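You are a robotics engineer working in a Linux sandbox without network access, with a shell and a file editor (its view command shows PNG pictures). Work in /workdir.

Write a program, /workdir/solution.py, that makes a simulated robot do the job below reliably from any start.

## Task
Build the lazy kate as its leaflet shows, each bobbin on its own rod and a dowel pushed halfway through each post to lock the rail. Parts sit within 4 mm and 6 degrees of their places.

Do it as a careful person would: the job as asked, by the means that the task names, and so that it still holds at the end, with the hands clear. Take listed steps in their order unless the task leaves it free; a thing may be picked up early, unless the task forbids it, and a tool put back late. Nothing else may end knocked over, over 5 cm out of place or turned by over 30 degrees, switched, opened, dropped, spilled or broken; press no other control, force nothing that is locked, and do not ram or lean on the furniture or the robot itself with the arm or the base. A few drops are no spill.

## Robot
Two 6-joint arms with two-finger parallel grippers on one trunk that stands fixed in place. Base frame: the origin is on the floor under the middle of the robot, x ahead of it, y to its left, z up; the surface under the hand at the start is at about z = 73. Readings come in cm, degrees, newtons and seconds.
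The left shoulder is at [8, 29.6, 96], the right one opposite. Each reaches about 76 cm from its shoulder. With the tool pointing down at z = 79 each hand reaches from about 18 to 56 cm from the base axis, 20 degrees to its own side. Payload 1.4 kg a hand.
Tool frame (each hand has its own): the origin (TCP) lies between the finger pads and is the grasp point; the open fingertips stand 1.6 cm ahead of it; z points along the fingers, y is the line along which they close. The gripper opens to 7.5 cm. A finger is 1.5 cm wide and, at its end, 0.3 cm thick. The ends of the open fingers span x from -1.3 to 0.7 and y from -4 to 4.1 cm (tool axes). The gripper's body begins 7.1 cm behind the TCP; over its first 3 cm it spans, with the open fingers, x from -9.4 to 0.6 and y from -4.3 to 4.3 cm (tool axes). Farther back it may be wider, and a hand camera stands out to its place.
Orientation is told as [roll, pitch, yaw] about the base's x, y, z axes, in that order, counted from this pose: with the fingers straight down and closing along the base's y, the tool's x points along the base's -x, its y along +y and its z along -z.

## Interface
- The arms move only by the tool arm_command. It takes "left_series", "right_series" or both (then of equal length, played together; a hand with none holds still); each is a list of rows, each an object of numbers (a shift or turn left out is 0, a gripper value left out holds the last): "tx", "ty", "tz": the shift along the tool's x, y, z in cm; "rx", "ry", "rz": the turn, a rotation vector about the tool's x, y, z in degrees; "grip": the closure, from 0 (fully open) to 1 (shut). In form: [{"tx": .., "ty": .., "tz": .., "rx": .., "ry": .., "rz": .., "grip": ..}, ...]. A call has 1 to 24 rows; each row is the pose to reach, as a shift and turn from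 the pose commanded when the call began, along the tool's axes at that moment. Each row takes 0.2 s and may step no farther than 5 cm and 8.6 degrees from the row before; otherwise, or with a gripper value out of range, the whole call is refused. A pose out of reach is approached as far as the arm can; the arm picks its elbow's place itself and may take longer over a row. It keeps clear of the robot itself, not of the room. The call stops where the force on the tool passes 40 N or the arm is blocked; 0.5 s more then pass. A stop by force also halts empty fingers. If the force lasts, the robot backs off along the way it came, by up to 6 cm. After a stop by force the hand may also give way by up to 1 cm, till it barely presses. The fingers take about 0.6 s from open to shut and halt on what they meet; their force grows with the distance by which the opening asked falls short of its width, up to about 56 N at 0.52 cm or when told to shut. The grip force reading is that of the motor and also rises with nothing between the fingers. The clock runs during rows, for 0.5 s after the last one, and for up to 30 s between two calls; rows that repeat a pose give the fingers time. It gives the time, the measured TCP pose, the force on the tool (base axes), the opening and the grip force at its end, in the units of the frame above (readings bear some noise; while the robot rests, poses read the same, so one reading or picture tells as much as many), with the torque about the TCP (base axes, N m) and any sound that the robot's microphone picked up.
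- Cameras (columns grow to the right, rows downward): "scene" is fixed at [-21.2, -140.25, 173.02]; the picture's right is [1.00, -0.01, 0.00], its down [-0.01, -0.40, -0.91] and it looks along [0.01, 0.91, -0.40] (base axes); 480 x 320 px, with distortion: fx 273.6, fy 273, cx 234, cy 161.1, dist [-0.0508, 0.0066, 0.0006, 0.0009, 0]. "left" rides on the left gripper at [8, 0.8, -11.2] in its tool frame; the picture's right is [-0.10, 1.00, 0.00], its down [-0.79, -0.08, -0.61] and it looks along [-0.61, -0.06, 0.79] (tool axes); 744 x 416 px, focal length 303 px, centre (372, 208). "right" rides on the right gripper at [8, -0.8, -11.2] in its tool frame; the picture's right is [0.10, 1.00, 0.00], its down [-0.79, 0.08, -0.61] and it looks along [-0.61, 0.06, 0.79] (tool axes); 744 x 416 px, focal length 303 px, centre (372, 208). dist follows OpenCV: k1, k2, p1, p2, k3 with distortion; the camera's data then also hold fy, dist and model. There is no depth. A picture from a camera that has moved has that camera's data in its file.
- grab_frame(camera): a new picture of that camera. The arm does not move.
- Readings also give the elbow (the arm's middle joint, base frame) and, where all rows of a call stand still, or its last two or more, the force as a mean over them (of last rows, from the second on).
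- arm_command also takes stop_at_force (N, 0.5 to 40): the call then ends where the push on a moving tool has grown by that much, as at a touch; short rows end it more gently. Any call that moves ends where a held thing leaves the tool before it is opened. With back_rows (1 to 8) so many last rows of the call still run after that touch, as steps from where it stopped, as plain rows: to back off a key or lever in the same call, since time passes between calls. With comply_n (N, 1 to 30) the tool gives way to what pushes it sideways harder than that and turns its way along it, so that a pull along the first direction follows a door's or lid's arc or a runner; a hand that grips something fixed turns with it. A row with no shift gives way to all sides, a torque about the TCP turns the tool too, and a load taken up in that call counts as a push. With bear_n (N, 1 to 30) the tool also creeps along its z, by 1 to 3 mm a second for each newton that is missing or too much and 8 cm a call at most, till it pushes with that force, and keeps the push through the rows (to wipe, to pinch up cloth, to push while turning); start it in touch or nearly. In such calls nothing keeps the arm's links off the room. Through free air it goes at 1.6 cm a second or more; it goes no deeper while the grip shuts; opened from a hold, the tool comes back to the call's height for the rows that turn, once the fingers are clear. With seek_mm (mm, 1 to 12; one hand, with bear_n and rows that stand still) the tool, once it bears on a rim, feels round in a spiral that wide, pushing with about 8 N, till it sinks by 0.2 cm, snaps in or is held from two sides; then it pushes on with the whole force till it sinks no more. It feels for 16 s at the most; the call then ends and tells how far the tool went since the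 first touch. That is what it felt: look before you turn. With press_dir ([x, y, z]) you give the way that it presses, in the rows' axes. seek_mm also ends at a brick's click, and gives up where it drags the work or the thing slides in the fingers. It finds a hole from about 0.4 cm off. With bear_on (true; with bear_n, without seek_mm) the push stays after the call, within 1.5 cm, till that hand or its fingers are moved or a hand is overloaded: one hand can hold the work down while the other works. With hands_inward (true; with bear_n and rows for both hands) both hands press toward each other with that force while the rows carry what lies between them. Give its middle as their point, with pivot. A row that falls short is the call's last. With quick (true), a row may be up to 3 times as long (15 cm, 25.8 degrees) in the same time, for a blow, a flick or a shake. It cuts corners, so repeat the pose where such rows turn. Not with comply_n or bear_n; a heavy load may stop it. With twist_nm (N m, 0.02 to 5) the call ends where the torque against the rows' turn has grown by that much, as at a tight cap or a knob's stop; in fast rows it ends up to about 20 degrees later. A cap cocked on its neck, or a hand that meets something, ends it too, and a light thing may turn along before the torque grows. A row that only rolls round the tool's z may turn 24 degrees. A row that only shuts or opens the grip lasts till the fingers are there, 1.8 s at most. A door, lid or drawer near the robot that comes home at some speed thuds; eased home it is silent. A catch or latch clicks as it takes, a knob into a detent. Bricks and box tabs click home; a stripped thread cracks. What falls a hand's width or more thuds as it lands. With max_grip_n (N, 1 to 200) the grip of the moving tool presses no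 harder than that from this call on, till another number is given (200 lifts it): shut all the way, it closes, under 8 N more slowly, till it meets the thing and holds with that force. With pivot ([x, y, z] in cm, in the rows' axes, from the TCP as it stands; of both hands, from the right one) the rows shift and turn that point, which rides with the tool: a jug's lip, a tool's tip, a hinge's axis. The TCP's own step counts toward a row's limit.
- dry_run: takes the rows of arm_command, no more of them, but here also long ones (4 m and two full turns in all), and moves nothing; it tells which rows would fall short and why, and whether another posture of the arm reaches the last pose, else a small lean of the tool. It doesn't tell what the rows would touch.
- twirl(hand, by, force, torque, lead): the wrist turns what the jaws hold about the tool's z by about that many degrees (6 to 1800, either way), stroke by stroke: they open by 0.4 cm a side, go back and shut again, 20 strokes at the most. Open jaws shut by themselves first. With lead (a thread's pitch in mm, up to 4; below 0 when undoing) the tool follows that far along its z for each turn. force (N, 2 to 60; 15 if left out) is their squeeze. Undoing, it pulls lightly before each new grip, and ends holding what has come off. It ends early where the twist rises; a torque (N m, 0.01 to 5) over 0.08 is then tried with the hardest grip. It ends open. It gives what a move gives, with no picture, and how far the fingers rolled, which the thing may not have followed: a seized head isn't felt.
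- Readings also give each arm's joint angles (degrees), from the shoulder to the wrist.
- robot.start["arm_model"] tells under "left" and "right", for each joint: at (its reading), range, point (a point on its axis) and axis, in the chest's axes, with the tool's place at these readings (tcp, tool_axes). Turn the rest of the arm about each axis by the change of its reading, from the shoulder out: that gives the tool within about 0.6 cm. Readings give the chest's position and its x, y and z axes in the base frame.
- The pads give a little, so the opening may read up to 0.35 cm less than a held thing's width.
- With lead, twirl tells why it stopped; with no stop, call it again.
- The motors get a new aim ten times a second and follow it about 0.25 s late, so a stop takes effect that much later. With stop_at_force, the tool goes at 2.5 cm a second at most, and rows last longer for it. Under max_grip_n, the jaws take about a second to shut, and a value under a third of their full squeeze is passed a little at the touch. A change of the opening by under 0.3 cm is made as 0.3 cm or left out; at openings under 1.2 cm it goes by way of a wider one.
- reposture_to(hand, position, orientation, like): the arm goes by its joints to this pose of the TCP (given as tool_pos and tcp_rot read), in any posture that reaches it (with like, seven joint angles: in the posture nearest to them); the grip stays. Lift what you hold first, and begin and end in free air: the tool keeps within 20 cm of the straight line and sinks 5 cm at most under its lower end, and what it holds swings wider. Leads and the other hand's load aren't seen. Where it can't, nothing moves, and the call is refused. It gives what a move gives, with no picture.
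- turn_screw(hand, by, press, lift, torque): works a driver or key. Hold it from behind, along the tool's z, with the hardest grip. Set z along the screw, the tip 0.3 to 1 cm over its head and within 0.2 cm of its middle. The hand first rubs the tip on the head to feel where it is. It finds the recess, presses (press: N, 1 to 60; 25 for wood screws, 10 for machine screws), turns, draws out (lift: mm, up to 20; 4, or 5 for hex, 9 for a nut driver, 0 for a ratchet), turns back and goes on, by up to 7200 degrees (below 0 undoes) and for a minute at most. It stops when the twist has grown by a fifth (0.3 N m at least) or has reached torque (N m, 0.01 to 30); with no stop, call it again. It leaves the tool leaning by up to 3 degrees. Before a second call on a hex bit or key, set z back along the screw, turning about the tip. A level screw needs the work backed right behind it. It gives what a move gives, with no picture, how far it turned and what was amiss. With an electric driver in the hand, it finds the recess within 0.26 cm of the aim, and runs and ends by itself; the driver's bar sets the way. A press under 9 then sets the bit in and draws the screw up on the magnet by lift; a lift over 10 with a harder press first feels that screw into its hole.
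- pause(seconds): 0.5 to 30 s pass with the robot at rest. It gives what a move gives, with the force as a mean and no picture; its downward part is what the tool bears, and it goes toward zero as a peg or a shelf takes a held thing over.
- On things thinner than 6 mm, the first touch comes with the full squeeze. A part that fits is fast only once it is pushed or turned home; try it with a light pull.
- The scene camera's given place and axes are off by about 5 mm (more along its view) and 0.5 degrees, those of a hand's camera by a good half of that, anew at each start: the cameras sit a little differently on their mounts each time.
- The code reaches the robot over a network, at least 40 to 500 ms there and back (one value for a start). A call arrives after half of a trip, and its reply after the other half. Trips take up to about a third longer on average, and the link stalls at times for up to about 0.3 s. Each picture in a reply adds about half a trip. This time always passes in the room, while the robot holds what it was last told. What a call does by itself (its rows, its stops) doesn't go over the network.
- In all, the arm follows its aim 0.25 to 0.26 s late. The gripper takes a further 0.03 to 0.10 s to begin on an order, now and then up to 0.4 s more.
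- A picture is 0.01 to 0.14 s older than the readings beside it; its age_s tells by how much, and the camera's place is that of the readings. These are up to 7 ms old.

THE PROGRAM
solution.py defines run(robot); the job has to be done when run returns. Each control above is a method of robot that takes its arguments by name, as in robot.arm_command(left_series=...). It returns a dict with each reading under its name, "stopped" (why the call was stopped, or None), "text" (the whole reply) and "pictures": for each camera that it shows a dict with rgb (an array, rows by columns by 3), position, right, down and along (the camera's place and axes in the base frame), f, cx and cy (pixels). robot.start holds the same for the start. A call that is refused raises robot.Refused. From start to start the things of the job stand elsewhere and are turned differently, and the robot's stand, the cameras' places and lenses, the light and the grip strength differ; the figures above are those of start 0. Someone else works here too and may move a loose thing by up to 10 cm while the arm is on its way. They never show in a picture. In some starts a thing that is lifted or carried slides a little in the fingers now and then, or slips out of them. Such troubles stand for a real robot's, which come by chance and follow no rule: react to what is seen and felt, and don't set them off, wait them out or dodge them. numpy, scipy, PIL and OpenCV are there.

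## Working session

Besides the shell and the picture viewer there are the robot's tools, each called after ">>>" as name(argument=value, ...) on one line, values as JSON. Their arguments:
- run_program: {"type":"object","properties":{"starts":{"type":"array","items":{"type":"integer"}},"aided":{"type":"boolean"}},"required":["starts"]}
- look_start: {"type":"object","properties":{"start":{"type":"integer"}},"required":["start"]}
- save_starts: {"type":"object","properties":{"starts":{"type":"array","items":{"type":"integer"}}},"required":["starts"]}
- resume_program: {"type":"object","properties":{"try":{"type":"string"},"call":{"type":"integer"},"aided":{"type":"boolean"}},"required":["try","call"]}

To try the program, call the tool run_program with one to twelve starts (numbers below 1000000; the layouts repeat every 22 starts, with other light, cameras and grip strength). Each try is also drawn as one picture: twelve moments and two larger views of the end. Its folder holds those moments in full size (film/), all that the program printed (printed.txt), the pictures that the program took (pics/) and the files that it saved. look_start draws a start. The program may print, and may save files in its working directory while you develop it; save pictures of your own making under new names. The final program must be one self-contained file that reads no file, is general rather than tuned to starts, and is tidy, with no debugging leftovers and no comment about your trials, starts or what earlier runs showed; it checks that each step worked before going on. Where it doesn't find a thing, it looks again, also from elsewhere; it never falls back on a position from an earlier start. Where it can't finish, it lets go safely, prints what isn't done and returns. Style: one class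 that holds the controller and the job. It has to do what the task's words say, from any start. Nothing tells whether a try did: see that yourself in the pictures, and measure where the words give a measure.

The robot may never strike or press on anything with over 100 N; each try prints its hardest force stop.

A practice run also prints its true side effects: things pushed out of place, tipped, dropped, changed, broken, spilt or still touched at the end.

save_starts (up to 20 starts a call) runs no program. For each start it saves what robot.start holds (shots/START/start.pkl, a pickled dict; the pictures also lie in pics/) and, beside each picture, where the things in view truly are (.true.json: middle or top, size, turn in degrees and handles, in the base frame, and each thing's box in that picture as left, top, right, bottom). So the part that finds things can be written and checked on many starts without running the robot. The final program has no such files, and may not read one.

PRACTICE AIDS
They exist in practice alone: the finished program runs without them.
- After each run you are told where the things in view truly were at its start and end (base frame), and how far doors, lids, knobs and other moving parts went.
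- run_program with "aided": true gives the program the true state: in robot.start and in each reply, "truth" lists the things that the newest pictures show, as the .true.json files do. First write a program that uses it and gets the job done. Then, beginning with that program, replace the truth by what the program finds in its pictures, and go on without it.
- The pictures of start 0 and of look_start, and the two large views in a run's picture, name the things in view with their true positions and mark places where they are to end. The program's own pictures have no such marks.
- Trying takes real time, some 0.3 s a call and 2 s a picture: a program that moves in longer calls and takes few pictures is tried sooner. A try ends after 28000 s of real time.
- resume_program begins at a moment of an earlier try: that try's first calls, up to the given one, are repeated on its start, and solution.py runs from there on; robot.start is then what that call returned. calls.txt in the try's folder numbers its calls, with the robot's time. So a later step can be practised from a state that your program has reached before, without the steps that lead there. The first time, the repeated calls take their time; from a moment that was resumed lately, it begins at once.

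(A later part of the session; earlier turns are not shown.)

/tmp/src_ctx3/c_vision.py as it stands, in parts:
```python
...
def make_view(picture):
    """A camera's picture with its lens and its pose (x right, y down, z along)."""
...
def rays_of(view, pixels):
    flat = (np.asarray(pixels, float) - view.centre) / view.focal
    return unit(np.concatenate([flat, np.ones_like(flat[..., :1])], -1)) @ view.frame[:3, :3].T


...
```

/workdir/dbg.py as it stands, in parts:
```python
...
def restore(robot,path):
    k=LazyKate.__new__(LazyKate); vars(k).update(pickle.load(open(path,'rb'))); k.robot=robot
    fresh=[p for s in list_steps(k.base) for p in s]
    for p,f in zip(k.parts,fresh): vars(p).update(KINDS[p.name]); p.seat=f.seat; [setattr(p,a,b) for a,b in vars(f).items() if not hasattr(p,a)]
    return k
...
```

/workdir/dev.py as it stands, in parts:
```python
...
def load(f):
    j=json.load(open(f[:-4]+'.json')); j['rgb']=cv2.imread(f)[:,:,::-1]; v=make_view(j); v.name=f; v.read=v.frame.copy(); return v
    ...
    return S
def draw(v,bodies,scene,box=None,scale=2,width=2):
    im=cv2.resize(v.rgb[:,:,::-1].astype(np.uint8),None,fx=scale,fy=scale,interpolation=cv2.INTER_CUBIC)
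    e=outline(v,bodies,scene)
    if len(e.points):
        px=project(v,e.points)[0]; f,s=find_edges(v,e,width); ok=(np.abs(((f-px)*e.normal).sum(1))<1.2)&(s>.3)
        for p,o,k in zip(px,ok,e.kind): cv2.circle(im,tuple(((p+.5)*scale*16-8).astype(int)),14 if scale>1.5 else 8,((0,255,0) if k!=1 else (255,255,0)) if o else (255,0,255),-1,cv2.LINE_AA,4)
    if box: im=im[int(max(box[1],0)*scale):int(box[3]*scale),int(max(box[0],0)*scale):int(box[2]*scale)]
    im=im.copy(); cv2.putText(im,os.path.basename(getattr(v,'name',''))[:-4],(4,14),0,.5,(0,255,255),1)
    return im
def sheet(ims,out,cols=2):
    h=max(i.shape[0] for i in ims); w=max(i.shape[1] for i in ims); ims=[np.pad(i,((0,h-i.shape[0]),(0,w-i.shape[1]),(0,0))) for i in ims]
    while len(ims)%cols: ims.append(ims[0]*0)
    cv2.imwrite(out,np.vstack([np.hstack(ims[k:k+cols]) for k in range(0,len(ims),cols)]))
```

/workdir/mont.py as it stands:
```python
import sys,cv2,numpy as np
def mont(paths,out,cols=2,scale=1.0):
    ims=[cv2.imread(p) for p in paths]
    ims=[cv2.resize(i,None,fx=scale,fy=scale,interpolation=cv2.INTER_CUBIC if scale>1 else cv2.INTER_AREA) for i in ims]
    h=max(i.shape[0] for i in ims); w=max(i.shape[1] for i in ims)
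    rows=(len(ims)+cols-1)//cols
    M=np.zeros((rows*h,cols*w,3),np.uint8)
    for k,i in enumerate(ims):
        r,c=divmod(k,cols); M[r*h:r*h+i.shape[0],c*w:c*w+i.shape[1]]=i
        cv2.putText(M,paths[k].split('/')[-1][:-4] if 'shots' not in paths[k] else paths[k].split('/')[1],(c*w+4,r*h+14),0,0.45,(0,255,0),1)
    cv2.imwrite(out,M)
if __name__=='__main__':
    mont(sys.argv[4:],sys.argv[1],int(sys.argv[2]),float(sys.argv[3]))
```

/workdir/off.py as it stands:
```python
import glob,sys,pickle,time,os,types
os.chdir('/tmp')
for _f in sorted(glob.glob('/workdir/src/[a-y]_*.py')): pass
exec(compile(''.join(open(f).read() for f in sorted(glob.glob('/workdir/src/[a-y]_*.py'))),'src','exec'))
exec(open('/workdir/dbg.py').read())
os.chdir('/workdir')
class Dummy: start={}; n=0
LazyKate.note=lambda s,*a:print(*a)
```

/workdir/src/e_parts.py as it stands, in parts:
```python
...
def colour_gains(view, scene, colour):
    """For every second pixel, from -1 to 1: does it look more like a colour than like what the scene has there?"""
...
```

```bash
cd /workdir && cut -c1-330 runs/019_start0/notes.txt | head -90
```

```text
[1] t=1.9 left n=6  tool=[-17.02  24.13  26.97] F=[0.7, -1.6, -0.2] gap=7.5 
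[2] t=4.4 right n=9  tool=[-16.79 -23.75  27.12] F=[1.5, 1.6, 1.6] gap=7.5 
[3] t=5.7 left n=3  tool=[-17.02  24.07  26.97] F=[0.0, 0.1, 1.0] gap=7.5 
[4] mount left True [-0.18 -0.02 -0.08  0.11  0.09 -0.06]
[4] kit 0.8774834437086093 (0, -4, 0)
[4] anchor left 0.88 302 [-1.22  0.56  0.13 -1.02 -1.83  0.17]
[5] t=8.1 right n=4  tool=[-17.34 -24.22  27.05] F=[-2.2, -1.8, -0.6] gap=7.5 
[6] mount right True [-0.69  0.22  0.63 -0.07  0.18  0.01]
[6] kit 0.9330708661417323 (0, 0, 0)
[6] anchor right 0.93 254 [-0.3  -0.82  0.26 -0.95 -2.95  3.18]
[6] STEP post ck_6.pkl t=8.1 cpu=2
[7] t=11.0 right n=7  tool=[-12.07 -30.94  26.81] F=[3.0, 0.6, 1.5] gap=7.5 
[8] anchor right 0.93 332 [-0.19 -0.27 -0.1  -0.2  -0.12 -0.04]
[8] detect yellow bobbin [(0.21, 63, array([ 14.04, -18.87,   2.78])), (0.14, 81, array([ 14.85, -17.14,   2.82])), (0.16, 69, array([ 14.74, -20.06,   2.81])), (0.11, 83, array([ 14.57, -17.34,   2.85]))]
[8] detect blue bobbin [(0.85, 109, array([  3.76, -25.76,   4.84])), (0.03, 107, array([  2.17, -25.95,   2.79])), (0.06, 108, array([  2.24, -26.18,   2.79])), (0.04, 107, array([  2.3 , -25.55,   2.79]))]
[8] detect red bobbin [(0.24, 84, array([ 19.29, -29.69,   2.8 ])), (0.27, 75, array([ 19.4 , -27.79,   2.84])), (0.25, 55, array([ 19.33, -26.96,   2.81])), (0.18, 84, array([ 19.81, -30.59,   2.8 ]))]
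[8] detect rail [(0.0, 0, array([-13.93,   0.74,   0.97])), (0.0, 0, array([-13.85,   1.28,   0.6 ])), (0.0, 0, array([-13.87,   1.6 ,   0.97])), (0.0, 0, array([-13.93,   1.97,   0.6 ]))]
[8] detect peg [(0.03, 29, array([  5.41, -69.06,   0.19])), (0.07, 30, array([  5.33, -68.85,   0.18])), (0.0, 26, array([  4.28, -67.34,   1.45])), (0.0, 27, array([  5.94, -68.88,   0.19]))]
[9] t=15.3 right n=9  tool=[  5.96 -43.61  21.9 ] F=[-5.1, 1.3, -1.9] gap=7.5 
[10] anchor right 0.85 79 [-0.21 -0.42  0.02  0.49 -0.5   0.03]
[10] detect yellow bobbin [(0.71, 95, array([ 13.1 , -19.37,   4.78])), (0.25, 87, array([ 11.93, -20.05,   2.79])), (0.2, 107, array([ 13.53, -20.93,   2.78])), (0.27, 70, array([ 11.5 , -19.89,   2.79]))]
[10] detect red bobbin [(0.9, 71, array([ 19.99, -28.64,   4.92])), (0.12, 85, array([ 19.78, -30.02,   2.81])), (0.1, 86, array([ 18.33, -29.84,   2.76])), (0.16, 87, array([ 18.38, -28.9 ,   2.77]))]
[10] detect rail []
[10] detect peg [(0.2, 20, array([ 17.19, -63.64,   0.18])), (0.19, 21, array([ 17.43, -63.61,   0.19])), (0.13, 23, array([ 17.87, -63.53,   0.19])), (0.13, 23, array([ 17.24, -62.96,   0.16]))]
[11] t=18.5 right n=6  tool=[  9.05 -35.36  17.28] F=[2.5, 0.0, 0.6] gap=7.5 
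[12] anchor right 0.84 173 [ 0.04  0.14  0.13 -0.03 -0.27  0.05]
[12] detect red bobbin [(0.69, 135, array([ 19.87, -28.76,   4.97])), (0.16, 129, array([ 20.31, -29.25,   2.79])), (0.14, 133, array([ 19.43, -27.62,   2.81])), (0.16, 132, array([ 20.92, -29.76,   2.79]))]
[13] t=21.6 left n=9  tool=[-19.08  -0.6   17.59] F=[-2.6, 2.2, -0.2] gap=7.5 
[14] anchor left 0.81 322 [-0.11 -0.02 -0.28  0.51 -0.46 -0.13]
[14] detect rail [(0.99, 236, array([-14.  ,   0.01,   1.36])), (0.99, 236, array([-13.99,   0.01,   1.35])), (0.98, 236, array([-13.99,   0.  ,   1.35])), (0.45, 240, array([-14.04,  -8.58,   1.49]))]
[14] detect peg [(0.12, 25, array([-24.55, -24.86,   0.2 ])), (0.18, 22, array([-24.64, -22.58,   0.2 ])), (0.11, 18, array([-24.79, -22.9 ,   0.19])), (0.27, 15, array([-25.2 , -20.6 ,   1.46]))]
[15] t=26.4 right n=12  tool=[-19.46 -50.74  15.79] F=[1.6, -1.4, -0.3] gap=7.5 
[16] anchor right 0.74 198 [-0.23 -0.76  0.1   0.68  0.64  0.29]
[16] detect peg [(0.04, 27, array([-23.35, -47.16,   0.19])), (0.0, 26, array([-23.17, -47.56,   0.19])), (0.09, 32, array([-24.07, -46.79,   0.2 ])), (0.04, 26, array([-23.43, -47.79,   0.19]))]
[17] t=29.4 right n=8  tool=[-16.32 -58.91  18.82] F=[-3.0, 1.4, -0.2] gap=7.5 
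[18] anchor right 0.78 80 [-0.34  0.3  -0.16  0.55  0.15 -0.77]
[18] detect peg [(0.0, 32, array([-14.37, -66.15,   0.19])), (0.0, 34, array([-13.3 , -66.06,   0.19])), (0.0, 31, array([-13.22, -65.77,   0.19])), (0.0, 33, array([-13.54, -64.81,   0.19]))]
[19] t=33.9 right n=16  tool=[  2.13 -17.76  16.14] F=[-4.7, -2.5, -1.1] gap=7.5 
[20] anchor right 0.86 340 [ 0.16  0.38  0.23 -0.03 -0.48 -0.02]
[20] detect peg [(0.06, 17, array([-21.6 , -16.7 ,   0.18])), (0.2, 20, array([-21.17, -15.66,   0.17])), (0.05, 21, array([-22.54, -14.97,   0.21])), (0.21, 19, array([-21.9 , -15.1 ,   0.18]))]
[21] t=36.8 left n=8  tool=[-10.95   0.32  14.52] F=[0.1, 0.7, 0.4] gap=7.5 
[22] anchor left 1.0 353 [ 0.11  0.11  0.14 -0.05  0.18 -0.02]
[22] detect peg [(0.5, 8, array([-21.95,  23.14,   0.18])), (0.5, 8, array([-21.94,  23.84,   0.19])), (0.6, 5, array([-22.23,  20.59,   1.45])), (0.33, 6, array([-22.25,  22.72,   1.45]))]
[23] anchor left 1.0 352 [ 0.04  0.02  0.05 -0.02  0.13 -0.02]
[23] detect peg [(0.5, 8, array([-22.06,  23.44,   0.2 ])), (0.5, 8, array([-21.95,  23.68,   0.19])), (0.6, 5, array([-22.23,  20.61,   1.45])), (0.33, 6, array([-22.25,  22.73,   1.45]))]
[24] anchor left 0.99 353 [ 0.01  0.01  0.02 -0.01  0.04 -0.01]
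[24] detect peg [(0.5, 8, array([-21.95,  23.15,   0.18])), (0.5, 8, array([-21.95,  23.68,   0.19])), (0.6, 5, array([-22.23,  20.6 ,   1.45])), (0.33, 6, array([-22.26,  22.72,   1.45]))]
[25] anchor left 1.0 352 [ 0.01  0.01  0.02 -0.01  0.04 -0.01]
[25] detect peg [(0.5, 8, array([-21.95,  23.12,   0.18])), (0.5, 8, array([-21.95,  23.66,   0.19])), (0.6, 5, array([-22.24,  20.6 ,   1.45])), (0.33, 6, array([-22.26,  22.72,   1.45]))]
[26] anchor left 1.0 352 [ 0.01  0.01  0.01 -0.    0.03 -0.  ]
[26] detect peg [(0.5, 8, array([-21.95,  23.75,   0.2 ])), (0.5, 8, array([-21.95,  23.09,   0.18])), (0.6, 5, array([-22.24,  20.6 ,   1.45])), (0.33, 6, array([-22.26,  22.72,   1.45]))]
[27] anchor left 0.99 353 [0.   0.   0.   0.   0.02 0.01]
[27] detect peg [(0.5, 8, array([-21.96,  23.69,   0.19])), (0.5, 8, array([-21.96,  23.16,   0.18])), (0.6, 5, array([-22.24,  20.59,   1.45])), (0.33, 6, array([-22.27,  22.72,   1.45]))]
[28] t=43.1 left n=5  tool=[-7.92  3.15 15.62] F=[-0.2, -0.6, -1.3] gap=7.5 
[29] anchor left 0.99 399 [ 0.    0.03  0.08 -0.13 -0.16 -0.13]
[29] detect peg [(0.11, 18, array([ 8.32, 61.99,  0.17])), (0.41, 22, array([ 8.64, 61.2 ,  0.16])), (0.38, 21, array([ 8.27, 61.09,  0.1 ])), (0.21, 19, array([ 9.67, 62.51,  1.39]))]
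[30] anchor left 1.0 399 [-0.    0.02  0.   -0.02 -0.01 -0.02]
[30] detect peg [(0.41, 22, array([ 8.74, 61.18,  0.16])), (0.43, 21, array([ 8.43, 61.16,  0.15])), (0.38, 21, array([ 8.23, 61.09,  0.1 ])), (0.17, 23, array([ 9.95, 62.36,  1.42]))]
[31] t=46.4 left n=5  tool=[-3.7   8.02 17.77] F=[-3.5, 1.1, -1.3] gap=7.5 
[32] anchor left 0.91 350 [ 0.01  0.08 -0.02  0.12  0.11  0.06]
[32] detect peg [(0.26, 23, array([17.15, 61.5 ,  0.12])), (0.11, 27, array([15.9 , 62.14,  1.44])), (0.15, 26, array([16.92, 61.55,  0.14])), (0.13, 23, array([15.65, 62.54,  1.42]))]
[33] t=48.5 left n=3  tool=[-4.18  9.1  17.4 ] F=[-1.0, 1.0, -2.4] gap=7.5 
[34] anchor left 0.92 369 [-0.07 -0.06 -0.01  0.01  0.17 -0.12]
[34] detect peg [(0.21, 24, array([18.04, 61.39,  0.16])), (0.12, 25, array([16.29, 62.14,  1.43])), (0.04, 27, array([18.51, 62.41,  0.19])), (0.26, 23, array([18.8 , 61.32,  0.14]))]
[35] anchor left 0.93 369 [-0.02 -0.03 -0.01  0.01 -0.01 -0.01]
[35] detect peg [(0.12, 25, array([16.28, 62.15,  1.43])), (0.21, 24, array([18.02, 61.4 ,  0.16])), (0.22, 23, array([18.51, 61.43,  0.13])), (0.04, 27, array([18.52, 62.4 ,  0.19]))]
[36] t=55.4 right n=24  tool=[-22.66 -31.91  18.99] F=[2.5, 0.2, 0.4] gap=7.5 
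[37] t=56.5 right n=2  tool=[-22.65 -31.91  18.99] F=[1.4, -0.1, 0.6] gap=7.5 
[38] anchor right 0.88 137 [-0.11  0.16 -0.24 -0.06 -0.22 -0.27]
[38] detect peg [(0.03, 29, array([-22.55, -23.47,   0.19])), (0.03, 29, array([-23.08, -22.36,   0.19])), (0.14, 29, array([-22.08, -23.46,   0.19])), (0.09, 34, array([-22.48, -23.3 ,   0.19]))]
[39] anchor left 0.93 366 [-0.   -0.    0.    0.   -0.03  0.01]
[39] detect peg [(0.0, 26, array([18.47, 62.5 ,  0.19])), (0.04, 28, array([19.07, 62.5 ,  0.16])), (0.26, 23, array([18.39, 61.42,  0.12])), (0.12, 25, array([16.24, 62.16,  1.42]))]
[40] t=63.4 right n=24  tool=[  4.17 -43.09  16.54] F=[-4.4, 0.2, -1.3] gap=7.5 
[41] anchor right 0.69 236 [ 0.06 -0.17 -0.01  0.26 -0.01  0.07]
[41] detect peg [(0.33, 21, array([-21.17, -33.21,   0.13])), (0.14, 22, array([-21.74, -33.06,   0.18])), (0.11, 19, array([-21.47, -32.71,   0.16])), (0.35, 20, array([-21.15, -32.52,   0.15]))]
[42] anchor left 0.9 365 [-0.   -0.    0.    0.01 -0.03  0.02]
[42] detect peg [(0.07, 27, array([18.47, 62.14,  0.16])), (0.04, 28, array([18.84, 62.59,  0.16])), (0.17, 24, array([15.97, 62.12,  1.45])), (0.26, 23, array([18.86, 61.34,  0.14]))]
[43] t=69.9 left n=21  tool=[ 0.97 22.3  17.58] F=[2.3, -0.6, 0.4] gap=7.5 
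[44] anchor left 0.81 277 [ 0.02 -0.18 -0.04 -0.21  0.28 -0.08]
[44] detect peg [(0.0, 0, array([-0.15, 24.87,  3.09])), (0.0, 0, array([-0.15, 24.87,  3.09])), (0.0, 0, array([-0.15, 24.87,  3.09])), (0.0, 0, array([-1.5 , 24.95,  1.09]))]
[45] t=72.1 left n=4  tool=[ 2.36 18.43 17.51] F=[-5.5, 0.6, -0.3] gap=7.5 
[46] anchor left 0.73 288 [-0.04 -0.    0.04  0.   -0.03  0.07]
[46] detect peg [(0.24, 21, array([-21.17,  11.02,   0.15])), (0.15, 26, array([-21.73,  10.61,   0.16])), (0.11, 27, array([-21.63,  10.15,   0.17])), (0.07, 28, array([-22.2 ,  10.73,   0.16]))]
[47] t=75.2 right n=9  tool=[-10.84 -59.36  18.42] F=[2.8, -1.2, 1.0] gap=7.5 
[48] anchor right 0.87 31 [ 0.   -0.05 -0.04 -0.31  0.02  0.08]
[48] detect peg [(0.0, 26, array([ -4.29, -69.85,   0.19])), (0.0, 26, array([ -5.09, -69.01,   0.19])), (0.0, 24, array([ -5.63, -68.92,   0.19])), (0.0, 25, array([ -5.31, -68.75,   0.19]))]
[48] TROUBLE the peg was not found
[49] t=78.0 right n=8  tool=[-12.61 -51.71  21.64] F=[1.8, -0.5, -1.5] gap=7.5 
[50] anchor right 0.86 272 [ 0.1  -0.16  0.11 -0.01 -0.17  0.26]
[50] detect peg [(0.11, 28, array([-22.95, -41.97,   0.2 ])), (0.15, 26, array([-23.11, -42.02,   0.2 ])), (0.15, 26, array([-23.41, -42.05,   0.2 ])), (0.23, 30, array([-22.47, -41.9 ,   0.2 ]))]
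```

```bash
cd /workdir && cat >> offlib.py <<'E'
import zlib
def run_views(run):
    d=glob.glob(f'/workdir/runs/{run}*')[0]
    S=pickle.load(open(d+'/states.pkl','rb')); P=sorted((f for f in glob.glob(d+'/pics/*.png') if not os.path.basename(f).startswith('000_')),key=lambda f:int(os.path.basename(f).split('_')[0]))
    return d,S,P
def get_view(S,P,n):
    s=next(s for s in S if s['n']==n); f=P[s['pic']-1]
    j=json.load(open(f[:-4]+'.json')); j['rgb']=cv2.imread(f)[:,:,::-1]; v=make_view(j); v.name=f'{n}.png'; v.file=f
    v.frame=s['frame']; v.hidden=np.unpackbits(np.frombuffer(zlib.decompress(s['hidden']),np.uint8))[:v.hidden.size].reshape(v.hidden.shape)>0
    return v,s
def set_state(k,s):
    for p,(f,fo) in zip(k.parts,s['parts']): p.frame=f; p.found=fo
    k.base.frame=s['base']
def load_ck(d):
    return restore(Dummy(),sorted(glob.glob(d+'/ck_*.pkl'),key=lambda f:int(f.split('_')[-1][:-4]))[-1])
_d=open('/workdir/dev.py').read(); exec(_d[_d.index('def draw('):])
E
ls runs/019_start0/pics | head -8; cat > t8.py <<'E'
exec(open('/workdir/offlib.py').read())
d,S,P=run_views(sys.argv[1]); k=load_ck(d); ims=[]
for n in map(int,sys.argv[3:]):
    v,s=get_view(S,P,n); set_state(k,s)
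    p=next(p for p in k.parts if p.name.startswith(sys.argv[2])); p.found=False
    g=colour_gains(v,k.scene,p.colour)
    ims+=[v.rgb[:,:,::-1].astype(np.uint8),cv2.cvtColor(cv2.resize((g*127+128).astype(np.uint8),None,fx=2,fy=2,interpolation=0),cv2.COLOR_GRAY2BGR)]
sheet(ims,'v/m.png',2)
E
python t8.py 019 peg 8 10 16 41
```

```text
000_left.json
000_left.png
000_right.json
000_right.png
000_scene.json
000_scene.png
005_left.json
005_left.png
```

View /workdir/v/m.png

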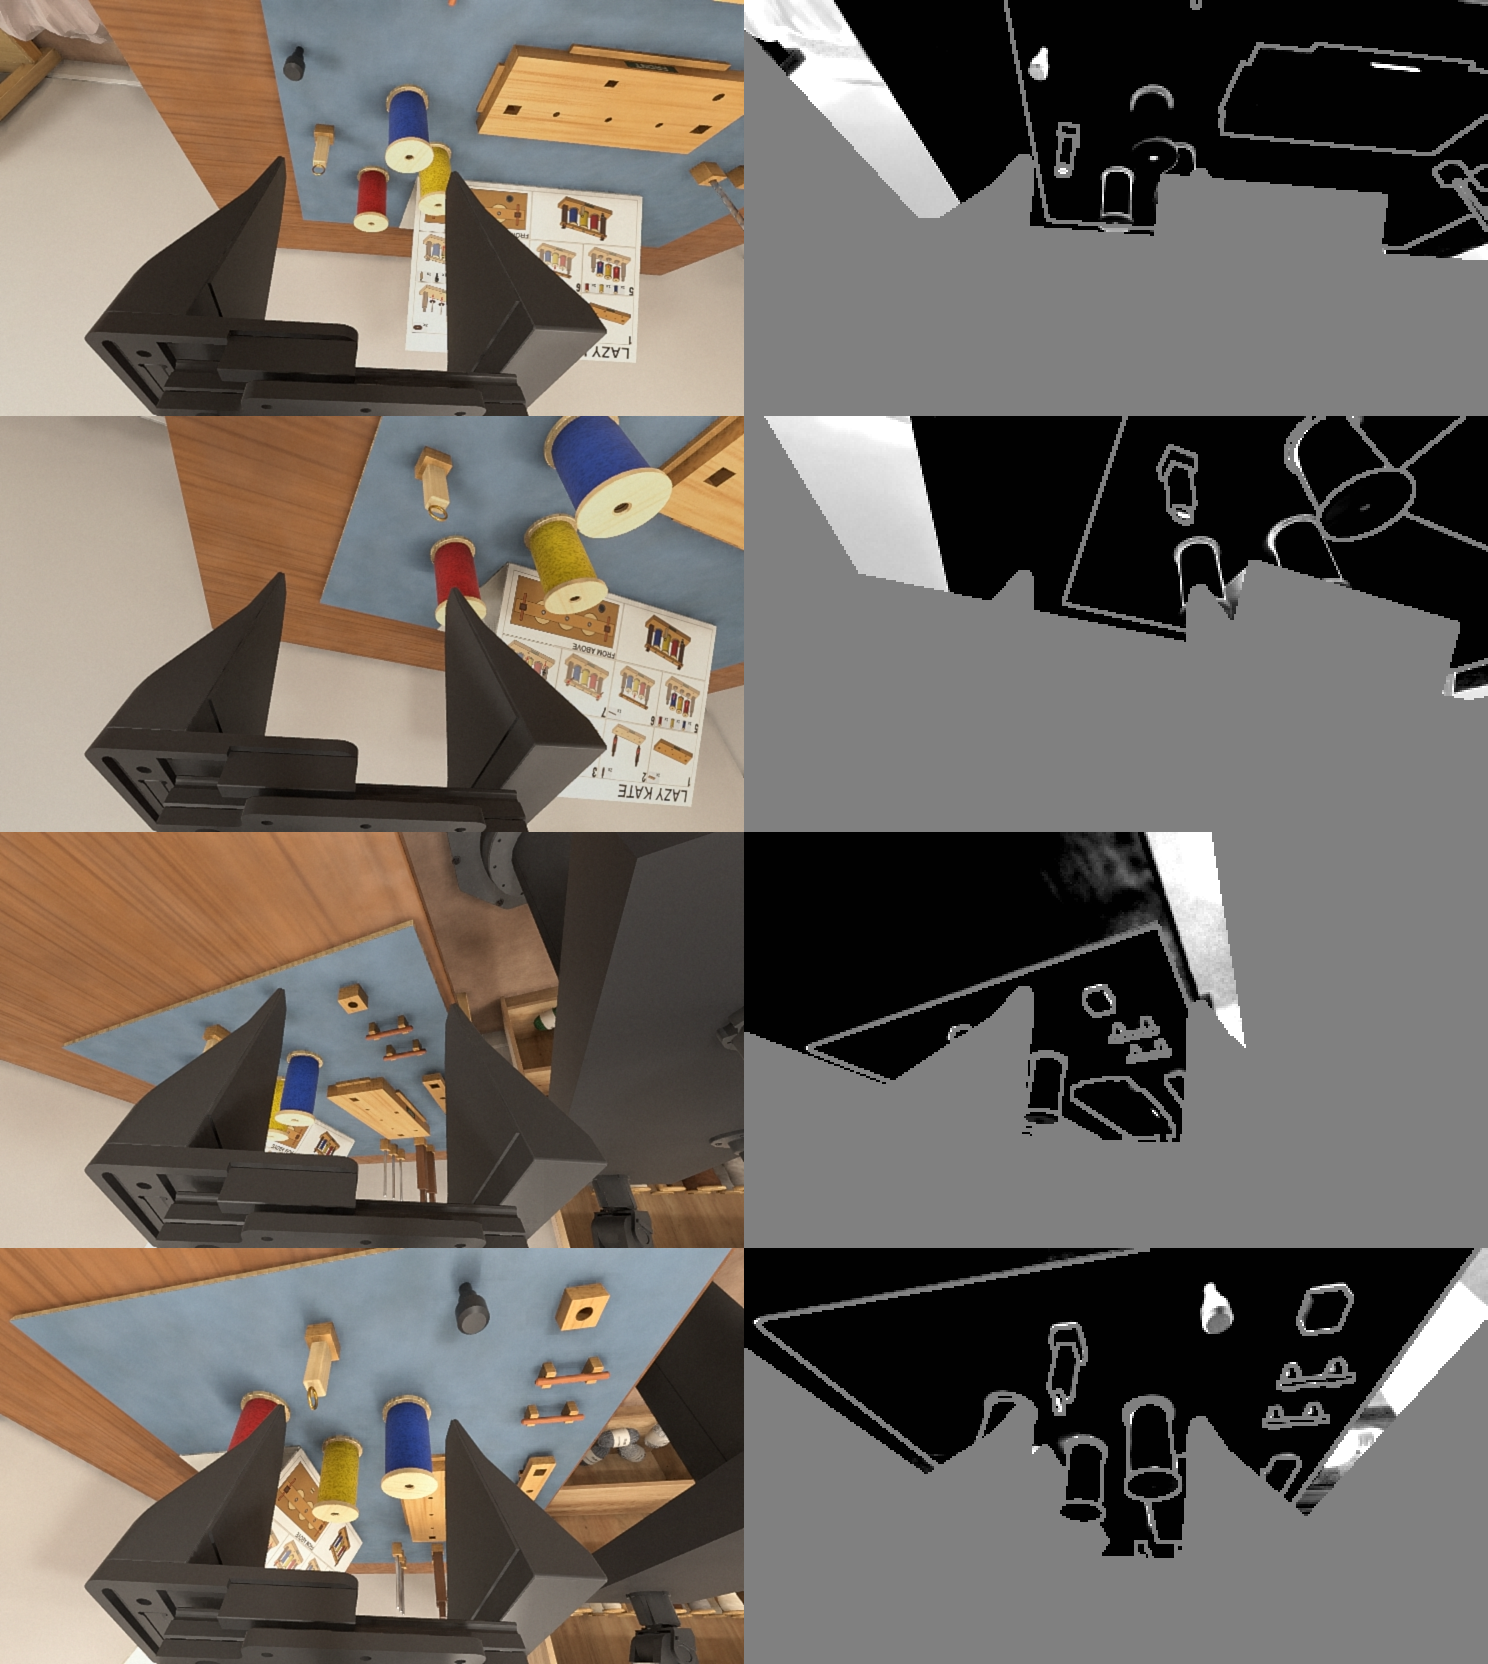

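```bash
cd /workdir && cat > t9.py <<'E'
exec(open('/workdir/offlib.py').read())
d,S,P=run_views('019')
def hit(n,px,z=-0.9):
    v,s=get_view(S,P,n); r=rays_of(v,np.array(px,float)); e=v.frame[:3,3]; return e+r*((z-e[2])/r[:,2:])
print(hit(8,[(75,0),(200,190),(300,252),(662,276),(744,245)]))
print(hit(10,[(165,0),(212,210),(400,250)]))
print(hit(16,[(400,0),(450,160)]))
print(hit(41,[(730,0),(520,260)]))
E
python t9.py; python mont.py v/m.png 3 1.0 shots/{0,2,7,9,11,13}/pics/000_scene.png
```

```text
[[ -4.33 -63.29  -0.9 ]
 [ 30.67 -63.25  -0.9 ]
 [ 58.53 -45.88  -0.9 ]
 [ 57.01  62.77  -0.9 ]
 [ 35.14  62.9   -0.9 ]]
[[ 15.11 -61.62  -0.9 ]
 [ 55.4  -61.45  -0.9 ]
 [ 58.32 -19.31  -0.9 ]]
[[-21.51 -50.77  -0.9 ]
 [-21.21 -32.29  -0.9 ]]
[[-20.66 -39.18  -0.9 ]
 [-16.3    6.61  -0.9 ]]
```

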